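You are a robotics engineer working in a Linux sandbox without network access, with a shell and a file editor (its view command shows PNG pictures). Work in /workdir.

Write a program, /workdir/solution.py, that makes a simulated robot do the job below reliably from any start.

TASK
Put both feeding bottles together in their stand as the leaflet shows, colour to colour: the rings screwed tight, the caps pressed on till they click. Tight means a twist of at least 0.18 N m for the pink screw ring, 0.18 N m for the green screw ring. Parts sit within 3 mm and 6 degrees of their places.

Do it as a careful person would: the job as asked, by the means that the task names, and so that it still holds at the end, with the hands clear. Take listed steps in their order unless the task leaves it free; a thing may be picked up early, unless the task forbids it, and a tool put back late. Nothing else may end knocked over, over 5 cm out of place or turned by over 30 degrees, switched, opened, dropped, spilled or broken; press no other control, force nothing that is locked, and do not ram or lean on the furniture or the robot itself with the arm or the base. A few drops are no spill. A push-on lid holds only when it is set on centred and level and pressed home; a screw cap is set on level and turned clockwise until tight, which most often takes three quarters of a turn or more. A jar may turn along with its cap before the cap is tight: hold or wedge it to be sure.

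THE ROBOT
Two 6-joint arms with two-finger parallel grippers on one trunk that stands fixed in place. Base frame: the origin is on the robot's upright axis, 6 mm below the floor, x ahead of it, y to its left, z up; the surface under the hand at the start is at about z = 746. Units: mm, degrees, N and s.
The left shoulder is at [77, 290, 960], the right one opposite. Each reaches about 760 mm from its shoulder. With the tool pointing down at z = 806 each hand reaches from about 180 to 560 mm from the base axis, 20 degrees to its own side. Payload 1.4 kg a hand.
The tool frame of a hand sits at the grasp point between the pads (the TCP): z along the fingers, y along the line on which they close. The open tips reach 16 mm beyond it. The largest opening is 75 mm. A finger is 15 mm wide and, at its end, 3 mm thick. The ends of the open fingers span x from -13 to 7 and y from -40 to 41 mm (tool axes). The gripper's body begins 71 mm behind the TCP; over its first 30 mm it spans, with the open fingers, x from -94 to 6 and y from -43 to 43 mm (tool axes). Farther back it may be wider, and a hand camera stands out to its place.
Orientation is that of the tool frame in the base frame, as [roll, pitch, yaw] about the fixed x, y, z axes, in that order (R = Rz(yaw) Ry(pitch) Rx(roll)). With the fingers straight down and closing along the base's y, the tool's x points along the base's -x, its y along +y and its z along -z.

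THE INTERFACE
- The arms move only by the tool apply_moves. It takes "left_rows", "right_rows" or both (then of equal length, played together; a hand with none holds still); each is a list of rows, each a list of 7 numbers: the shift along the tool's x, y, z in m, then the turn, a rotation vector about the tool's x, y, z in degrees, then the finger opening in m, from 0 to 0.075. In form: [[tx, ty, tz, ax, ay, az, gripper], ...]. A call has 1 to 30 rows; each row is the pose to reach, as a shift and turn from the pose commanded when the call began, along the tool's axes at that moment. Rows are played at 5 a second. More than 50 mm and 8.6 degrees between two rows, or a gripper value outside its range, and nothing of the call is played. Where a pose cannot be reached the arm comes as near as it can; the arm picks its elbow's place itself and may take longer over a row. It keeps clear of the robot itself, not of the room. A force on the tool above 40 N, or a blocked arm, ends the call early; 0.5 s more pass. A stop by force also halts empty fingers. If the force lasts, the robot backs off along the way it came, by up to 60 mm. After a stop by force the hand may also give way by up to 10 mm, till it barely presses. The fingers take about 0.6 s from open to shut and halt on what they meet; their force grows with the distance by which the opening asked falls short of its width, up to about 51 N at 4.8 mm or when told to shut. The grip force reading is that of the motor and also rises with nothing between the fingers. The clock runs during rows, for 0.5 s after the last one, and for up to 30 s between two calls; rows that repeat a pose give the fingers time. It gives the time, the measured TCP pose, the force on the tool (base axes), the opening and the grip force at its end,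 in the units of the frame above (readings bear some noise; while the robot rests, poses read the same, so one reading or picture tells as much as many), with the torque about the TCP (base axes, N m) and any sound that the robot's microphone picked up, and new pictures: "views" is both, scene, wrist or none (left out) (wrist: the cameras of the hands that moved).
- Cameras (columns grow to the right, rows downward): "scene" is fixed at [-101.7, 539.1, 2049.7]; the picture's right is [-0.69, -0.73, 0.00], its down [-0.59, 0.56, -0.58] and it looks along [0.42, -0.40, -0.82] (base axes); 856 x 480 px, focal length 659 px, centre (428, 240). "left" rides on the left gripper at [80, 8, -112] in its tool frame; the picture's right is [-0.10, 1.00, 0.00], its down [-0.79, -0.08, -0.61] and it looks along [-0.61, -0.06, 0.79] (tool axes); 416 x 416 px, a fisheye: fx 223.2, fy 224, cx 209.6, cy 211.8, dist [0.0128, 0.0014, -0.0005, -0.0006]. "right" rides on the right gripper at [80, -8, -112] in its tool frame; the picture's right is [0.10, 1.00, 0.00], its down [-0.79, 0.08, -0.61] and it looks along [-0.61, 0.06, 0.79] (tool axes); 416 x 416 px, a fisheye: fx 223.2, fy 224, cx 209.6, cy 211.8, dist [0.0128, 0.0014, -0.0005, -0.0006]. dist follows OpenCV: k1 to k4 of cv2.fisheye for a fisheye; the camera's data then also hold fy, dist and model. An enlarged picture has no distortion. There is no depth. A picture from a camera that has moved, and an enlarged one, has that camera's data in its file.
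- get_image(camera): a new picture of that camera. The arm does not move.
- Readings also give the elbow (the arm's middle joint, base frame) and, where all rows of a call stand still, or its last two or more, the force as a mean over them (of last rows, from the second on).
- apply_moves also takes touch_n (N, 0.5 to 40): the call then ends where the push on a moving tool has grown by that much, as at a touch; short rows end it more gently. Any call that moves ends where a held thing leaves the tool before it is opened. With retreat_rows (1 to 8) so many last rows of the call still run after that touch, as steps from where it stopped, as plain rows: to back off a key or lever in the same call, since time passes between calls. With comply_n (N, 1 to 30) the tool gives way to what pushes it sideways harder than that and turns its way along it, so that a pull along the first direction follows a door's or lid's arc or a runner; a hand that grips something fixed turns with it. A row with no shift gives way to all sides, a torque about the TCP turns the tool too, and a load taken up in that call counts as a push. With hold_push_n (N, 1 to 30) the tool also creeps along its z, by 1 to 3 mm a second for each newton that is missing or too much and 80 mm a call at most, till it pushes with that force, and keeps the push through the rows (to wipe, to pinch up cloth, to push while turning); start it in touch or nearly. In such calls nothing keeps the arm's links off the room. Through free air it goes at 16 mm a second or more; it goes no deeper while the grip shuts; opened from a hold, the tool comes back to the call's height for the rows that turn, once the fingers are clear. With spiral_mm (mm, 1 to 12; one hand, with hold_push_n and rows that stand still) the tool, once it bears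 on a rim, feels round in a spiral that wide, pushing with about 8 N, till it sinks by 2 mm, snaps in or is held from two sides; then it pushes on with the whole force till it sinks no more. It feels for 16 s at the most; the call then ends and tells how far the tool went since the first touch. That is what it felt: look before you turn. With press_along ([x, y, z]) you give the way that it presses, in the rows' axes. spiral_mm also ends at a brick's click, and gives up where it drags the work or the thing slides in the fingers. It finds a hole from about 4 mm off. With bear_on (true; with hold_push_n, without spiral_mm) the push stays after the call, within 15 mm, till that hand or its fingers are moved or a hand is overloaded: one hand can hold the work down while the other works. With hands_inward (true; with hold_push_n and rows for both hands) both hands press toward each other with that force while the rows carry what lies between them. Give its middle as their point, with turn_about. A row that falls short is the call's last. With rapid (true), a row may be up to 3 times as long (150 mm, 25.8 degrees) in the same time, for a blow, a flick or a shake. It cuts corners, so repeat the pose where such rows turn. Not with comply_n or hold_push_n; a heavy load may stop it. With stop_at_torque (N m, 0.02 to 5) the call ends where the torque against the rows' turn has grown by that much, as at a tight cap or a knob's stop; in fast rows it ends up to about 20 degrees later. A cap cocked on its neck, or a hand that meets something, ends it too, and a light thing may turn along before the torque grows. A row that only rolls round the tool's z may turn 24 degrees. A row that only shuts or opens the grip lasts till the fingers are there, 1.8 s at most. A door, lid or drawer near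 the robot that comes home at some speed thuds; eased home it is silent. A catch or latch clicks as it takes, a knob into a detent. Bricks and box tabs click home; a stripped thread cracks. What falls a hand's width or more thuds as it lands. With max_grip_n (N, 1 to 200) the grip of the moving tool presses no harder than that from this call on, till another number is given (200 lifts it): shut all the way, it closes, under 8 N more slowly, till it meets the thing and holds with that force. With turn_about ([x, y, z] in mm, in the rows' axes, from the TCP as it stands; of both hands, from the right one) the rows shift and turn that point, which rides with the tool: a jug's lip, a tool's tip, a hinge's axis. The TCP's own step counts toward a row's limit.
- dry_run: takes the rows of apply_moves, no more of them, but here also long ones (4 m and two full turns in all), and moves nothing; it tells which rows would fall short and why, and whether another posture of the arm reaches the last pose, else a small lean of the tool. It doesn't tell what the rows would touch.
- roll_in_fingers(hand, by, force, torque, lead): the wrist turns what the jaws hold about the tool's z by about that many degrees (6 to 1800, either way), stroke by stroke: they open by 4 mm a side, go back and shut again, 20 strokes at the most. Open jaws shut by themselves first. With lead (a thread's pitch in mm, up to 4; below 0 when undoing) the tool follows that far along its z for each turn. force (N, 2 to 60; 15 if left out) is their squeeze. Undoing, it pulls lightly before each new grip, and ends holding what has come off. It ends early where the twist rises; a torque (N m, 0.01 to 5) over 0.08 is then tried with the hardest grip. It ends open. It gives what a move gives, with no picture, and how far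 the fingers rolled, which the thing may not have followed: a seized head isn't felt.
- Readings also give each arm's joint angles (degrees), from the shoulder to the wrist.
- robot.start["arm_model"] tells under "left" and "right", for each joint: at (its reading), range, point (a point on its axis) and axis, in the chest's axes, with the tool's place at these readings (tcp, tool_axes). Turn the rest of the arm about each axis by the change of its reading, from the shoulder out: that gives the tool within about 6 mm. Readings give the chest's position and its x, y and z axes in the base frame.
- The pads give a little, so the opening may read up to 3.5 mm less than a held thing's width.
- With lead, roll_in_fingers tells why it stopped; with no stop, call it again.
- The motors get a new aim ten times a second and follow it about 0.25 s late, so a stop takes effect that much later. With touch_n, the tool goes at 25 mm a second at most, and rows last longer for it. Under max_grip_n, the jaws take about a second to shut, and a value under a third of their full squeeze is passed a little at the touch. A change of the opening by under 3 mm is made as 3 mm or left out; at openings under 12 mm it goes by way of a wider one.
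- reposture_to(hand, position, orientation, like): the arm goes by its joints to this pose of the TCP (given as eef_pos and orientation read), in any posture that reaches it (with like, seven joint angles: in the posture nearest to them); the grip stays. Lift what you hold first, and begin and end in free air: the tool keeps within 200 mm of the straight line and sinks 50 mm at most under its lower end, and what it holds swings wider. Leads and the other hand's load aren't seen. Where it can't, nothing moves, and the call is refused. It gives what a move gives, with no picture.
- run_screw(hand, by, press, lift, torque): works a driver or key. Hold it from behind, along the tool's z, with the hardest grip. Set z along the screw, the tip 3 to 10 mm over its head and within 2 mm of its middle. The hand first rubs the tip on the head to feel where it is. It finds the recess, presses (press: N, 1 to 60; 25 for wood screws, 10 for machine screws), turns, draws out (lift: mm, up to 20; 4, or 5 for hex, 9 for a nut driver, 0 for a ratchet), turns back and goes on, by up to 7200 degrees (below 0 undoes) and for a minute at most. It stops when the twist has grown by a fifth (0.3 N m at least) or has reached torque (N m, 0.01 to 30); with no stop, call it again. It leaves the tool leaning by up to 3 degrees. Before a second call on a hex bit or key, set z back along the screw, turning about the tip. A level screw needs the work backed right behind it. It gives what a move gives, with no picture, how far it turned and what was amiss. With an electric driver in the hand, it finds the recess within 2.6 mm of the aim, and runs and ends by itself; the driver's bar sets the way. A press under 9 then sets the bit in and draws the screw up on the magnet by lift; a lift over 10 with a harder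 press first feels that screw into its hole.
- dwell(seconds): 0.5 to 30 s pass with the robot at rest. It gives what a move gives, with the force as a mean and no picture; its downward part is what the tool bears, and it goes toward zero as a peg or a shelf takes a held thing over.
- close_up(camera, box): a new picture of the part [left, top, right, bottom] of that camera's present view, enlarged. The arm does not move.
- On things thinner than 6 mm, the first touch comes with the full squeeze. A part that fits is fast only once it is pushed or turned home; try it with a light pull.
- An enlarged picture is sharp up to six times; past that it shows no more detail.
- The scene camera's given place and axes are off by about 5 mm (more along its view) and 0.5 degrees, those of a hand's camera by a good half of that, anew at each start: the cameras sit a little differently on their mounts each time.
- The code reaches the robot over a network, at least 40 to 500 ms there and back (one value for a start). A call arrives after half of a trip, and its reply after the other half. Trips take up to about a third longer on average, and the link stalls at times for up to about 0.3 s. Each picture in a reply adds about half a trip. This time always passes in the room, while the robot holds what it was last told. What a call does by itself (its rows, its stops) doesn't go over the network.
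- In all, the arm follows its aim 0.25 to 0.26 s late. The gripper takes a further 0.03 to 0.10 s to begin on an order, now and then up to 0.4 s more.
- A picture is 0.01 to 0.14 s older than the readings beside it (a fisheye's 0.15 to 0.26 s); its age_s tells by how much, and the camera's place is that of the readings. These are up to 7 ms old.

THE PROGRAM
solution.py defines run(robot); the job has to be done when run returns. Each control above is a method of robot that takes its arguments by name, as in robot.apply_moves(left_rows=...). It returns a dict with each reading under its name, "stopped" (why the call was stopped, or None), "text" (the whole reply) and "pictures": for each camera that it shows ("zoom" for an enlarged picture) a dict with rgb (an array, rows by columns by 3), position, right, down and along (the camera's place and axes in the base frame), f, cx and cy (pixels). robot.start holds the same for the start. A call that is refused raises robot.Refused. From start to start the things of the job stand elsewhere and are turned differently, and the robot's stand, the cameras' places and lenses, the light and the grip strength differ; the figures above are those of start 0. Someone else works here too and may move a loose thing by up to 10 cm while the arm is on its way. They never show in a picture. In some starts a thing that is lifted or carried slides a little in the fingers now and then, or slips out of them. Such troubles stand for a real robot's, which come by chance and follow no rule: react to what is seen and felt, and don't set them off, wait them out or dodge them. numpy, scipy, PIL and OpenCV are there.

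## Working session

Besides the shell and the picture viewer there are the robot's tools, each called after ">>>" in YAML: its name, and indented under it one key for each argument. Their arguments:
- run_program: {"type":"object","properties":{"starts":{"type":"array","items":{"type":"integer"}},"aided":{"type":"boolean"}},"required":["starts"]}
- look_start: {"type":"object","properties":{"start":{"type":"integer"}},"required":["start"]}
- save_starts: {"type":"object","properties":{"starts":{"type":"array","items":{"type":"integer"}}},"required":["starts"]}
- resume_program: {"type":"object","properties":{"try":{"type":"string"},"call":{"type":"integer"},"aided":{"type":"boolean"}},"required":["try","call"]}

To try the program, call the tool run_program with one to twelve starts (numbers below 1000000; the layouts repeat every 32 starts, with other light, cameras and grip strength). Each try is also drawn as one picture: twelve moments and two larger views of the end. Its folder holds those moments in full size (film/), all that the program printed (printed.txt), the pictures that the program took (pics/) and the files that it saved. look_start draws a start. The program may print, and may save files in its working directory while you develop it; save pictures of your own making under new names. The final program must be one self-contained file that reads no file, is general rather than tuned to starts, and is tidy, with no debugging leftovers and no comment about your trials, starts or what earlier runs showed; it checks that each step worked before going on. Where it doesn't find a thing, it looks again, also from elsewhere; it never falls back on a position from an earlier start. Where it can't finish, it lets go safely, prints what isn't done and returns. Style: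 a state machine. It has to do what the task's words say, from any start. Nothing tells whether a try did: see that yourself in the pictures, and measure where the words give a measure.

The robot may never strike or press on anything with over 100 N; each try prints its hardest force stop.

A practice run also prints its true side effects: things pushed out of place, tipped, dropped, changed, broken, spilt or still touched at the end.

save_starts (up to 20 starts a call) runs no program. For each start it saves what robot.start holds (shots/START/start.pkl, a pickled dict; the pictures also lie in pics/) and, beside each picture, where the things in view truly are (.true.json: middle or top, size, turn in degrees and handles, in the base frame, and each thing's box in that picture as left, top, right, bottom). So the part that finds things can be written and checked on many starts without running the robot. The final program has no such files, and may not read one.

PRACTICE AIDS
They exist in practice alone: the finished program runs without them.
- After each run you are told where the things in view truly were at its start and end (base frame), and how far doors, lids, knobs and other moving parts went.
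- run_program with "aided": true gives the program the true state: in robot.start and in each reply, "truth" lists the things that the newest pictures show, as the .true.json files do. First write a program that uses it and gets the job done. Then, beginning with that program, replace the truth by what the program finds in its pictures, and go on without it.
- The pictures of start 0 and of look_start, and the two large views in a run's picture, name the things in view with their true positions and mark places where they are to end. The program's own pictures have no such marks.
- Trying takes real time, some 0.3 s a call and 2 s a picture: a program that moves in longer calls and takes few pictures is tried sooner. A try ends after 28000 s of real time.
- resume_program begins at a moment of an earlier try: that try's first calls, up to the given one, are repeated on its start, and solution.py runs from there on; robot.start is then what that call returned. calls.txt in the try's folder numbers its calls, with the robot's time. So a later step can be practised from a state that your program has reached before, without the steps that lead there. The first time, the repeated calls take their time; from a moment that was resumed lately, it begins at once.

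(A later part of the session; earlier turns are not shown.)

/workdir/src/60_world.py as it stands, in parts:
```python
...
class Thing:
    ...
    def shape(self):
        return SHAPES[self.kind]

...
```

>>> run_program:
  starts: [1016,1017,1018,1019,1020,1021,1022,1023,1024,1025,1026,1027]

```text
start 1016: the program ran to its end; ended at 961 s after 528 calls; force stops 0; side effects: none; picture: runs/053_start1016/film.png
truly, at the start (base frame, mm): beech bottle stand middle [461.0, -201.0, 752.0], turned -22.0 degrees; pink feeding bottle middle [430.0, -428.0, 797.0], turned 112.0 degrees; blue vent tube middle [463.0, 27.0, 746.0], turned -69.0 degrees; amber teat middle [297.0, -224.0, 754.0], turned -90.0 degrees; green feeding bottle middle [376.0, -72.0, 797.0], turned 71.0 degrees; blue vent tube middle [560.0, -33.0, 746.0], turned -37.0 degrees; amber teat middle [503.0, 304.0, 754.0], turned 131.0 degrees; pink screw ring middle [727.0, 202.0, 746.0], turned 168.0 degrees; pink teat cap middle [657.0, -482.0, 759.0], turned -36.0 degrees; green screw ring middle [521.0, -334.0, 746.0], turned 46.0 degrees; green teat cap middle [283.0, -379.0, 759.0], turned -71.0 degrees; white draining block middle [617.0, 203.0, 752.0], turned -101.0 degrees
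truly, at the end (base frame, mm): beech bottle stand middle [460.0, -201.0, 752.0], turned -23.0 degrees; pink feeding bottle middle [411.0, -180.0, 805.0], turned -8.0 degrees; blue vent tube middle [410.0, -180.0, 826.0], turned -169.0 degrees; amber teat middle [411.0, -180.0, 894.0], turned 33.0 degrees; green feeding bottle middle [507.0, -222.0, 805.0], turned -113.0 degrees; blue vent tube middle [507.0, -222.0, 826.0], turned 70.0 degrees; amber teat middle [506.0, -222.0, 894.0], turned -19.0 degrees; pink screw ring middle [411.0, -180.0, 868.0], turned 163.0 degrees; pink teat cap middle [411.0, -180.0, 897.0], turned -39.0 degrees; green screw ring middle [507.0, -222.0, 868.0], turned 38.0 degrees; green teat cap middle [507.0, -222.0, 897.0], turned 37.0 degrees
Both bottles are put together in their stand.

start 1017: the program ran to its end; ended at 868 s after 471 calls; force stops 0; side effects: none; picture: runs/053_start1017/film.png
truly, at the start (base frame, mm): beech bottle stand middle [421.0, -106.0, 755.0], turned -157.0 degrees; pink feeding bottle middle [578.0, -294.0, 800.0], turned -99.0 degrees; blue vent tube middle [650.0, 119.0, 750.0], turned -41.0 degrees; amber teat middle [360.0, -450.0, 757.0], turned 52.0 degrees; green feeding bottle middle [338.0, 42.0, 800.0], turned 7.0 degrees; blue vent tube middle [455.0, 205.0, 750.0], turned -86.0 degrees; amber teat middle [485.0, 112.0, 757.0], turned 37.0 degrees; pink screw ring middle [659.0, 328.0, 749.0], turned -3.0 degrees; pink teat cap middle [615.0, -100.0, 762.0], turned 136.0 degrees; green screw ring middle [548.0, -432.0, 749.0], turned 98.0 degrees; green teat cap middle [441.0, -300.0, 762.0], turned 46.0 degrees; white draining block middle [582.0, 254.0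, 755.0], turned -93.0 degrees
truly, at the end (base frame, mm): beech bottle stand middle [420.0, -105.0, 755.0], turned -157.0 degrees; pink feeding bottle middle [467.0, -85.0, 808.0], turned -112.0 degrees; blue vent tube middle [371.0, -126.0, 829.0], turned -16.0 degrees; amber teat middle [371.0, -126.0, 897.0], turned -31.0 degrees; green feeding bottle middle [371.0, -125.0, 808.0], turned -93.0 degrees; blue vent tube middle [467.0, -85.0, 829.0], turned -114.0 degrees; amber teat middle [466.0, -84.0, 897.0], turned -22.0 degrees; pink screw ring middle [467.0, -85.0, 871.0], turned 49.0 degrees; pink teat cap middle [467.0, -85.0, 901.0], turned 165.0 degrees; green screw ring middle [371.0, -125.0, 871.0], turned -99.0 degrees; green teat cap middle [371.0, -125.0, 901.0], turned 39.0 degrees
Both bottles are put together in their stand.

start 1018: the program ran to its end; ended at 1140 s after 614 calls; force stops 0; side effects: none; picture: runs/053_start1018/film.png
truly, at the start (base frame, mm): beech bottle stand middle [490.0, 292.0, 766.0], turned 78.0 degrees; pink feeding bottle middle [479.0, -13.0, 811.0], turned 23.0 degrees; blue vent tube middle [600.0, -61.0, 760.0], turned -63.0 degrees; amber teat middle [403.0, -108.0, 768.0], turned -157.0 degrees; green feeding bottle middle [477.0, 83.0, 811.0], turned 112.0 degrees; blue vent tube middle [774.0, 170.0, 760.0], turned 165.0 degrees; amber teat middle [333.0, -60.0, 768.0], turned 16.0 degrees; pink screw ring middle [391.0, 116.0, 760.0], turned -86.0 degrees; pink teat cap middle [464.0, -397.0, 773.0], turned 3.0 degrees; green screw ring middle [576.0, -297.0, 760.0], turned -152.0 degrees; green teat cap middle [388.0, -189.0, 773.0], turned -139.0 degrees; white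 draining block middle [654.0, 296.0, 766.0], turned -99.0 degrees
truly, at the end (base frame, mm): beech bottle stand middle [490.0, 293.0, 766.0], turned 77.0 degrees; pink feeding bottle middle [478.0, 243.0, 819.0], turned -73.0 degrees; blue vent tube middle [500.0, 344.0, 840.0], turned -85.0 degrees; green feeding bottle middle [500.0, 344.0, 819.0], turned 4.0 degrees; blue vent tube middle [478.0, 243.0, 840.0], turned -41.0 degrees; pink screw ring middle [478.0, 243.0, 881.0], turned 10.0 degrees; pink teat cap middle [478.0, 243.0, 911.0], turned 54.0 degrees; green screw ring middle [500.0, 344.0, 881.0], turned -58.0 degrees; green teat cap middle [500.0, 344.0, 911.0], turned -92.0 degrees
check: the blue tube does not sit in its place
Both bottles are put together in their stand.

start 1019: the program ran to its end; ended at 1028 s after 561 calls; force stops 0; side effects: none; picture: runs/053_start1019/film.png
truly, at the start (base frame, mm): beech bottle stand middle [289.0, 72.0, 751.0], turned -67.0 degrees; pink feeding bottle middle [433.0, -77.0, 796.0], turned 44.0 degrees; blue vent tube middle [528.0, 122.0, 746.0], turned 139.0 degrees; amber teat middle [446.0, 35.0, 753.0], turned -165.0 degrees; green feeding bottle middle [532.0, -106.0, 796.0], turned 175.0 degrees; blue vent tube middle [344.0, 401.0, 746.0], turned -69.0 degrees; amber teat middle [624.0, 395.0, 753.0], turned 139.0 degrees; pink screw ring middle [430.0, 214.0, 745.0], turned 76.0 degrees; pink teat cap middle [668.0, -316.0, 758.0], turned -149.0 degrees; green screw ring middle [491.0, -273.0, 745.0], turned -23.0 degrees; green teat cap middle [409.0, -207.0, 758.0], turned 174.0 degrees; white draining block middle [451.0, 352.0, 751.0], turned -78.0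 degrees; leaflet middle [732.0, 83.0, 866.0], turned -76.0 degrees
truly, at the end (base frame, mm): beech bottle stand middle [287.0, 71.0, 751.0], turned -68.0 degrees; pink feeding bottle middle [268.0, 119.0, 804.0], turned 19.0 degrees; blue vent tube middle [267.0, 119.0, 825.0], turned -72.0 degrees; green feeding bottle middle [306.0, 22.0, 804.0], turned -161.0 degrees; blue vent tube middle [306.0, 22.0, 825.0], turned -68.0 degrees; pink screw ring middle [268.0, 119.0, 867.0], turned -143.0 degrees; pink teat cap middle [268.0, 119.0, 897.0], turned -77.0 degrees; green screw ring middle [306.0, 22.0, 867.0], turned 117.0 degrees; green teat cap middle [306.0, 22.0, 897.0], turned 165.0 degrees; white draining block middle [451.0, 352.0, 751.0], turned -78.0 degrees
lift: stopped in row 7 (right hand): the held thing left the tool; the commanded pose is now the measured one
Both bottles are put together in their stand.

start 1020: the program ran to its end; ended at 1022 s after 563 calls; force stops 0; side effects: none; picture: runs/053_start1020/film.png
truly, at the start (base frame, mm): beech bottle stand middle [526.0, -195.0, 767.0], turned 7.0 degrees; pink feeding bottle middle [701.0, -602.0, 812.0], turned 12.0 degrees; blue vent tube middle [341.0, 59.0, 761.0], turned -164.0 degrees; amber teat middle [374.0, -229.0, 769.0], turned 127.0 degrees; green feeding bottle middle [722.0, 89.0, 812.0], turned 150.0 degrees; blue vent tube middle [589.0, -43.0, 762.0], turned 10.0 degrees; amber teat middle [487.0, -70.0, 769.0], turned 60.0 degrees; pink screw ring middle [458.0, 195.0, 761.0], turned 120.0 degrees; pink teat cap middle [406.0, -442.0, 774.0], turned 147.0 degrees; green screw ring middle [376.0, -563.0, 761.0], turned 156.0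 degrees; green teat cap middle [655.0, -372.0, 774.0], turned -90.0 degrees
truly, at the end (base frame, mm): beech bottle stand middle [526.0, -197.0, 767.0], turned 7.0 degrees; pink feeding bottle middle [475.0, -203.0, 820.0], turned -57.0 degrees; blue vent tube middle [577.0, -191.0, 841.0], turned 10.0 degrees; amber teat middle [577.0, -192.0, 909.0], turned 18.0 degrees; green feeding bottle middle [577.0, -191.0, 820.0], turned 10.0 degrees; blue vent tube middle [475.0, -203.0, 841.0], turned -35.0 degrees; pink screw ring middle [475.0, -203.0, 883.0], turned -142.0 degrees; pink teat cap middle [475.0, -203.0, 912.0], turned -116.0 degrees; green screw ring middle [577.0, -191.0, 883.0], turned -154.0 degrees; green teat cap middle [577.0, -191.0, 912.0], turned -43.0 degrees; clear dome cover middle [584.0, 714.0, 798.0], turned -93.0 degrees
Both bottles are put together in their stand.

start 1021: the program ran to its end; ended at 1273 s after 752 calls; force stops 0; side effects: none; picture: runs/053_start1021/film.png
truly, at the start (base frame, mm): beech bottle stand middle [461.0, 23.0, 750.0], turned -81.0 degrees; pink feeding bottle middle [535.0, -139.0, 795.0], turned -118.0 degrees; blue vent tube middle [342.0, 338.0, 744.0], turned 164.0 degrees; amber teat middle [375.0, -86.0, 752.0], turned -81.0 degrees; green feeding bottle middle [553.0, 96.0, 795.0], turned -126.0 degrees; blue vent tube middle [428.0, 532.0, 744.0], turned 129.0 degrees; amber teat middle [505.0, 282.0, 752.0], turned 81.0 degrees; pink screw ring middle [242.0, 336.0, 744.0], turned -32.0 degrees; pink teat cap middle [443.0, -150.0, 757.0], turned -9.0 degrees; green screw ring middle [347.0, 31.0, 744.0], turned -112.0 degrees; green teat cap middle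 [719.0, -203.0, 757.0], turned 1.0 degrees; white draining block middle [477.0, 409.0, 750.0], turned -79.0 degrees; leaflet middle [712.0, 101.0, 865.0], turned -80.0 degrees
truly, at the end (base frame, mm): beech bottle stand middle [459.0, 2.0, 750.0], turned -66.0 degrees; pink feeding bottle middle [437.0, 49.0, 803.0], turned 110.0 degrees; blue vent tube middle [481.0, -45.0, 824.0], turned -12.0 degrees; amber teat middle [481.0, -45.0, 892.0], turned -178.0 degrees; green feeding bottle middle [481.0, -45.0, 803.0], turned -127.0 degrees; blue vent tube middle [438.0, 49.0, 824.0], turned -77.0 degrees; amber teat middle [438.0, 49.0, 892.0], turned -156.0 degrees; pink screw ring middle [437.0, 49.0, 866.0], turned -126.0 degrees; pink teat cap middle [437.0, 49.0, 896.0], turned -35.0 degrees; green screw ring middle [481.0, -45.0, 866.0], turned -16.0 degrees; green teat cap middle [481.0, -45.0, 896.0], turned 54.0 degrees; white draining block middle [477.0, 409.0, 750.0], turned -79.0 degrees
lift: stopped in row 7 (left hand): the held thing left the tool; the commanded pose is now the measured one
Both bottles are put together in their stand.

start 1022: the program ran to its end; ended at 887 s after 448 calls; force stops 0; side effects: none; picture: runs/053_start1022/film.png
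truly, at the start (base frame, mm): beech bottle stand middle [332.0, 134.0, 759.0], turned 124.0 degrees; pink feeding bottle middle [320.0, -94.0, 804.0], turned -8.0 degrees; blue vent tube middle [254.0, 327.0, 754.0], turned 158.0 degrees; amber teat middle [355.0, -305.0, 761.0], turned 147.0 degrees; green feeding bottle middle [509.0, 107.0, 804.0], turned 26.0 degrees; blue vent tube middle [388.0, 302.0, 754.0], turned -140.0 degrees; amber teat middle [539.0, 187.0, 761.0], turned -138.0 degrees; pink screw ring middle [542.0, 1.0, 753.0], turned 170.0 degrees; pink teat cap middle [491.0, -104.0, 766.0], turned -71.0 degrees; green screw ring middle [411.0, -90.0, 753.0], turned -112.0 degrees; green teat cap middle [533.0, -201.0, 766.0], turned 117.0 degrees; white draining block middle [501.0, 364.0, 759.0], turned -91.0 degrees
truly, at the end (base frame, mm): beech bottle stand middle [329.0, 136.0, 759.0], turned 123.0 degrees; pink feeding bottle middle [357.0, 93.0, 812.0], turned -68.0 degrees; blue vent tube middle [356.0, 93.0, 833.0], turned -7.0 degrees; green feeding bottle middle [301.0, 178.0, 812.0], turned -123.0 degrees; blue vent tube middle [301.0, 178.0, 833.0], turned -99.0 degrees; pink screw ring middle [357.0, 93.0, 875.0], turned -60.0 degrees; pink teat cap middle [357.0, 93.0, 905.0], turned 10.0 degrees; green screw ring middle [301.0, 178.0, 875.0], turned -5.0 degrees; green teat cap middle [301.0, 178.0, 905.0], turned 151.0 degrees; white draining block middle [501.0, 364.0, 759.0], turned -91.0 degrees
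Both bottles are put together in their stand.

start 1023: the program ran to its end; ended at 1002 s after 493 calls; force stops 0; side effects: none; picture: runs/053_start1023/film.png
truly, at the start (base frame, mm): beech bottle stand middle [422.0, 205.0, 754.0], turned -77.0 degrees; pink feeding bottle middle [454.0, -22.0, 799.0], turned 154.0 degrees; blue vent tube middle [535.0, 472.0, 748.0], turned 5.0 degrees; amber teat middle [640.0, -87.0, 756.0], turned 113.0 degrees; green feeding bottle middle [364.0, 390.0, 799.0], turned 19.0 degrees; blue vent tube middle [299.0, 80.0, 748.0], turned 86.0 degrees; amber teat middle [632.0, 496.0, 756.0], turned 145.0 degrees; pink screw ring middle [511.0, 305.0, 747.0], turned -83.0 degrees; pink teat cap middle [523.0, 226.0, 761.0], turned 2.0 degrees; green screw ring middle [333.0, -80.0, 747.0], turned -149.0 degrees; green teat cap middle [624.0, 55.0, 761.0], turned 102.0 degrees; white draining block middle [425.0, 494.0, 754.0], turned -75.0 degrees
truly, at the end (base frame, mm): beech bottle stand middle [421.0, 205.0, 754.0], turned -78.0 degrees; pink feeding bottle middle [409.0, 256.0, 807.0], turned 43.0 degrees; blue vent tube middle [409.0, 255.0, 828.0], turned -85.0 degrees; green feeding bottle middle [431.0, 155.0, 807.0], turned -77.0 degrees; blue vent tube middle [431.0, 155.0, 828.0], turned 144.0 degrees; pink screw ring middle [409.0, 256.0, 869.0], turned 90.0 degrees; pink teat cap middle [409.0, 256.0, 899.0], turned 46.0 degrees; green screw ring middle [431.0, 155.0, 869.0], turned 50.0 degrees; green teat cap middle [431.0, 155.0, 899.0], turned 114.0 degrees; white draining block middle [425.0, 494.0, 754.0], turned -75.0 degrees
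Both bottles are put together in their stand.

start 1024: the program ran to its end; ended at 1323 s after 671 calls; force stops 0; side effects: none; picture: runs/053_start1024/film.png
truly, at the start (base frame, mm): beech bottle stand middle [494.0, -19.0, 758.0], turned -14.0 degrees; pink feeding bottle middle [630.0, -409.0, 803.0], turned -101.0 degrees; blue vent tube middle [460.0, 195.0, 752.0], turned -9.0 degrees; amber teat middle [435.0, -333.0, 760.0], turned 52.0 degrees; green feeding bottle middle [483.0, 308.0, 803.0], turned -80.0 degrees; blue vent tube middle [796.0, 296.0, 752.0], turned -18.0 degrees; amber teat middle [640.0, -29.0, 760.0], turned -127.0 degrees; pink screw ring middle [618.0, 102.0, 752.0], turned -167.0 degrees; pink teat cap middle [339.0, -196.0, 765.0], turned -123.0 degrees; green screw ring middle [324.0, -399.0, 752.0], turned 0.0 degrees; green teat cap middle [490.0, -211.0, 765.0], turned 109.0 degrees
truly, at the end (base frame, mm): beech bottle stand middle [493.0, -19.0, 758.0], turned -15.0 degrees; pink feeding bottle middle [443.0, -5.0, 811.0], turned -132.0 degrees; blue vent tube middle [543.0, -32.0, 832.0], turned -143.0 degrees; green feeding bottle middle [543.0, -32.0, 811.0], turned 85.0 degrees; blue vent tube middle [443.0, -5.0, 832.0], turned -178.0 degrees; pink screw ring middle [443.0, -5.0, 874.0], turned -22.0 degrees; pink teat cap middle [443.0, -5.0, 903.0], turned -96.0 degrees; green screw ring middle [543.0, -32.0, 874.0], turned 71.0 degrees; green teat cap middle [543.0, -32.0, 903.0], turned 174.0 degrees
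pick: the fingers shut to 29.5 mm on the amber teat
lift: stopped in row 4 (right hand): the held thing left the tool; the commanded pose is now the measured one
pick: the pink ring is no longer in front of the fingers
Both bottles are put together in their stand.

start 1025: the program ran to its end; ended at 951 s after 501 calls; force stops 0; side effects: none; picture: runs/053_start1025/film.png
truly, at the start (base frame, mm): beech bottle stand middle [395.0, 155.0, 768.0], turned -25.0 degrees; pink feeding bottle middle [517.0, 10.0, 813.0], turned -116.0 degrees; blue vent tube middle [366.0, 329.0, 762.0], turned 141.0 degrees; amber teat middle [514.0, -230.0, 770.0], turned -157.0 degrees; green feeding bottle middle [429.0, -95.0, 813.0], turned 178.0 degrees; blue vent tube middle [248.0, 24.0, 762.0], turned 58.0 degrees; amber teat middle [436.0, 292.0, 770.0], turned -59.0 degrees; pink screw ring middle [176.0, 191.0, 762.0], turned 87.0 degrees; pink teat cap middle [560.0, -67.0, 775.0], turned -33.0 degrees; green screw ring middle [626.0, -316.0, 762.0], turned 155.0 degrees; green teat cap middle [757.0, -172.0, 775.0], turned 12.0 degrees; white draining block middle [276.0, 344.0, 768.0], turned -44.0 degrees; leaflet middle [675.0, 264.0, 882.0], turned -46.0 degrees
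truly, at the end (base frame, mm): beech bottle stand middle [396.0, 153.0, 768.0], turned -25.0 degrees; pink feeding bottle middle [348.0, 174.0, 821.0], turned -165.0 degrees; blue vent tube middle [444.0, 131.0, 842.0], turned -39.0 degrees; green feeding bottle middle [444.0, 131.0, 821.0], turned 99.0 degrees; blue vent tube middle [347.0, 175.0, 842.0], turned 57.0 degrees; pink screw ring middle [348.0, 174.0, 883.0], turned 79.0 degrees; pink teat cap middle [348.0, 174.0, 913.0], turned 1.0 degrees; green screw ring middle [444.0, 131.0, 883.0], turned -131.0 degrees; green teat cap middle [444.0, 131.0, 913.0], turned 75.0 degrees; white draining block middle [276.0, 344.0, 768.0], turned -44.0 degrees
Both bottles are put together in their stand.

start 1026: the program ran to its end; ended at 1002 s after 510 calls; force stops 0; side effects: none; picture: runs/053_start1026/film.png
truly, at the start (base frame, mm): beech bottle stand middle [452.0, -52.0, 753.0], turned 7.0 degrees; pink feeding bottle middle [210.0, -224.0, 798.0], turned -93.0 degrees; blue vent tube middle [384.0, 188.0, 747.0], turned -56.0 degrees; amber teat middle [482.0, -274.0, 755.0], turned -97.0 degrees; green feeding bottle middle [546.0, -202.0, 798.0], turned 18.0 degrees; blue vent tube middle [660.0, 132.0, 747.0], turned -157.0 degrees; amber teat middle [386.0, 81.0, 755.0], turned -91.0 degrees; pink screw ring middle [300.0, -166.0, 747.0], turned 95.0 degrees; pink teat cap middle [397.0, -232.0, 760.0], turned 175.0 degrees; green screw ring middle [244.0, -522.0, 747.0], turned 86.0 degrees; green teat cap middle [412.0, -410.0, 760.0], turned 73.0 degrees
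truly, at the end (base frame, mm): beech bottle stand middle [451.0, -53.0, 753.0], turned 7.0 degrees; pink feeding bottle middle [400.0, -59.0, 806.0], turned -15.0 degrees; blue vent tube middle [400.0, -60.0, 827.0], turned 6.0 degrees; amber teat middle [502.0, -46.0, 895.0], turned 150.0 degrees; green feeding bottle middle [502.0, -47.0, 806.0], turned -108.0 degrees; blue vent tube middle [502.0, -46.0, 827.0], turned -113.0 degrees; pink screw ring middle [400.0, -59.0, 869.0], turned 150.0 degrees; pink teat cap middle [400.0, -59.0, 898.0], turned 143.0 degrees; green screw ring middle [502.0, -47.0, 869.0], turned 152.0 degrees; green teat cap middle [502.0, -47.0, 898.0], turned 79.0 degrees
Both bottles are put together in their stand.

start 1027: the program ran to its end; ended at 1159 s after 585 calls; force stops 0; side effects: none; picture: runs/053_start1027/film.png
truly, at the start (base frame, mm): beech bottle stand middle [554.0, -87.0, 756.0], turned -68.0 degrees; pink feeding bottle middle [367.0, 41.0, 801.0], turned 1.0 degrees; blue vent tube middle [612.0, 182.0, 750.0], turned 75.0 degrees; amber teat middle [704.0, -137.0, 758.0], turned -134.0 degrees; green feeding bottle middle [324.0, 334.0, 801.0], turned -24.0 degrees; blue vent tube middle [446.0, 111.0, 750.0], turned 65.0 degrees; amber teat middle [400.0, 270.0, 758.0], turned -179.0 degrees; pink screw ring middle [443.0, 348.0, 750.0], turned -170.0 degrees; pink teat cap middle [366.0, -49.0, 763.0], turned -24.0 degrees; green screw ring middle [453.0, -187.0, 750.0], turned 80.0 degrees; green teat cap middle [568.0, -296.0, 763.0], turned -61.0 degrees; white draining block middle [534.0, 384.0, 756.0], turned -81.0 degrees
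truly, at the end (base frame, mm): beech bottle stand middle [553.0, -87.0, 756.0], turned -68.0 degrees; pink feeding bottle middle [534.0, -39.0, 809.0], turned -60.0 degrees; blue vent tube middle [573.0, -135.0, 830.0], turned -6.0 degrees; amber teat middle [534.0, -39.0, 898.0], turned 125.0 degrees; green feeding bottle middle [572.0, -135.0, 809.0], turned -149.0 degrees; blue vent tube middle [535.0, -39.0, 830.0], turned 26.0 degrees; amber teat middle [572.0, -135.0, 898.0], turned 34.0 degrees; pink screw ring middle [534.0, -39.0, 871.0], turned -177.0 degrees; pink teat cap middle [534.0, -39.0, 901.0], turned -102.0 degrees; green screw ring middle [572.0, -135.0, 871.0], turned 99.0 degrees; green teat cap middle [572.0, -135.0, 901.0], turned -50.0 degrees; white draining block middle [534.0, 384.0, 756.0], turned -81.0 degrees
Both bottles are put together in their stand.
```

```bash
cd /workdir && cp solution.py /tmp/final_053.py && cp solution.py dev/final_053.py && ls runs/053_start1024 runs/053_start1024/film && ls runs/053_start1024/pics | tail -8 && head -c 1200 runs/053_start1024/calls.txt; echo; cat tools/tight.py
```

```text
runs/053_start1024:
calls.txt
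film
film.png
pics
printed.txt
solution.py

runs/053_start1024/film:
00_0s.png
01_43s.png
02_89s.png
03_153s.png
04_220s.png
05_312s.png
06_437s.png
07_606s.png
08_791s.png
09_980s.png
10_1150s.png
11_1323s.png
695_zoom.json
695_zoom.png
709_zoom.json
709_zoom.png
721_zoom.json
721_zoom.png
724_left.json
724_left.png
1 3.1 s apply_moves
2 8.4 s apply_moves
3 13.2 s apply_moves
4 13.4 s get_image
5 14.1 s close_up
6 15.2 s close_up
7 15.9 s close_up
8 16.7 s close_up
9 17.5 s close_up
10 18.1 s close_up
11 18.5 s close_up
12 19.1 s close_up
13 19.8 s close_up
14 23.3 s apply_moves
15 23.6 s get_image
16 27.1 s apply_moves
17 27.4 s get_image
18 28.0 s close_up
19 28.5 s close_up
20 33.9 s apply_moves
21 34.1 s get_image
22 38.4 s apply_moves
23 43.2 s apply_moves
24 43.4 s get_image
25 44.1 s close_up
26 47.3 s apply_moves
27 47.5 s get_image
28 51.0 s apply_moves
29 51.2 s get_image
30 56.3 s apply_moves
31 56.5 s get_image
32 60.7 s apply_moves
33 68.0 s apply_moves
34 69.6 s apply_moves
35 69.8 s get_image
36 71.6 s apply_moves
37 73.1 s apply_moves
38 76.4 s apply_moves
39 79.8 s apply_moves
40 82.2 s apply_moves
41 89.0 s apply_moves
42 92.0 s apply_moves
43 92.2 s get_image
44 92.7 s close_up
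45 97.8 s apply_moves
46 98.0 s get_image
47 99.8 s apply_moves
48 102.9 s apply_moves
49 106.3 s apply_moves
50 108.4 s apply_moves
51 112.4 s apply_moves
52 112.6 s get_image
53 113.2 s close_up
54 118.8 s apply_moves
55 119.0 s get_image
56 120.8 s apply_moves
57 123.9 s apply_moves
58 127.6 s appl
import sys,re;sys.path.insert(0,'/workdir/tools');from st import *
for run in sys.argv[1:]:
  for f in sorted(glob.glob(f'/workdir/runs/{run}_*/st/*_TIGHTEN')):
    j=load(f[14:]);a=j.move.arm;h=j.world.other(a);fr=a.load.pose;n0=int(f.split('/')[-1][:4]);L=open(f.split('/st/')[0]+'/log.txt').read().split(f'\n{n0} TIGHTEN')[1].split('CARRY')[0]
    rows=[[np.array(x.split(),float) for x in re.findall(r'\[(.*?)\]',l)] for l in L.split('\n') if 'follow' in l]
    tw=lambda w,t:fr[:3,2]@(w[3:]/10+np.cross(t[:3,3]-fr[:3,3],w[:3])/1000)
    print(f[14:26],len(rows),'turner',' '.join(f'{tw(r[2],a.tool):.2f}' for r in rows[-9::2]),'| holder',' '.join(f'{-tw(r[3],h.tool):.2f}' for r in rows[:1]+rows[-9::2]),'| lag',' '.join(f'{r[0][3:]@fr[:3,2]:.1f}' for r in rows[-9::4]),f'F {norm(rows[-1][3][:3]):.0f}')
```

View /workdir/runs/053_start1024/film.png

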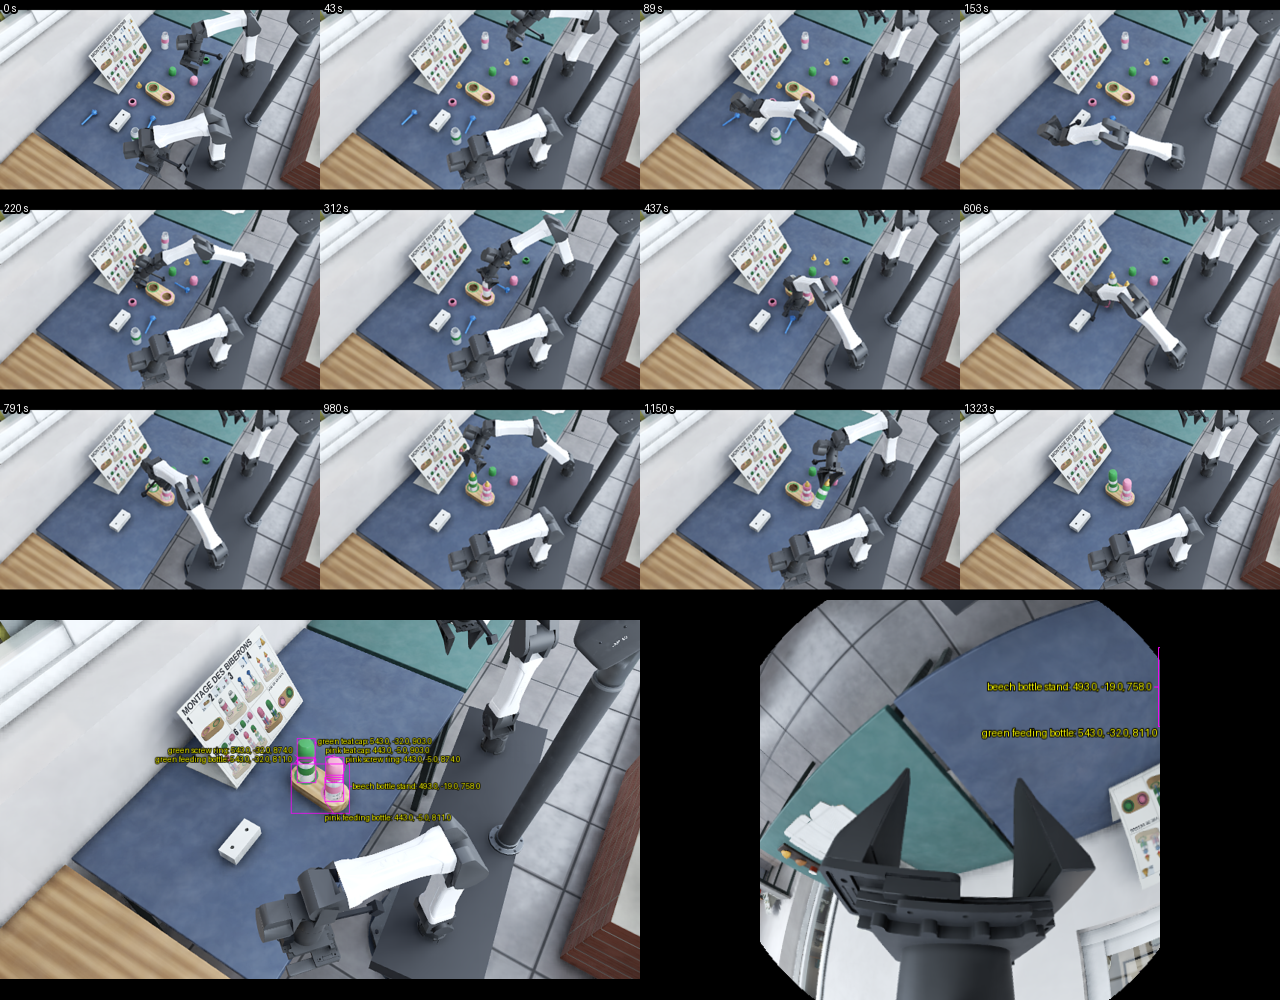

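```bash
cd /workdir && cat > tools/ends.py <<'EOF'
import sys, glob, cv2, numpy as np
run=sys.argv[1]; tiles=[]
for d in sorted(glob.glob(f'runs/{run}_*')):
    w=sorted([f for f in glob.glob(d+'/pics/*.png') if 'zoom' not in f and 'scene' not in f], key=lambda f:int(f.split('/')[-1].split('_')[0]))
    a=cv2.imread(w[-1])[20:330,50:370]
    s=cv2.imread(sorted(glob.glob(d+'/film/*.png'))[-1]); s=cv2.resize(s,None,fx=310/s.shape[0],fy=310/s.shape[0],interpolation=cv2.INTER_AREA)[:,50:400]
    t=np.hstack([a,s]); cv2.putText(t,d.split('start')[1],(4,18),0,.6,(0,255,255),2); tiles.append(t)
while len(tiles)%3: tiles.append(0*tiles[0])
cv2.imwrite('view/ends.png',np.vstack([np.hstack(tiles[i:i+3]) for i in range(0,len(tiles),3)]))
EOF
python3 tools/ends.py 053
```

```text
(no output)
```

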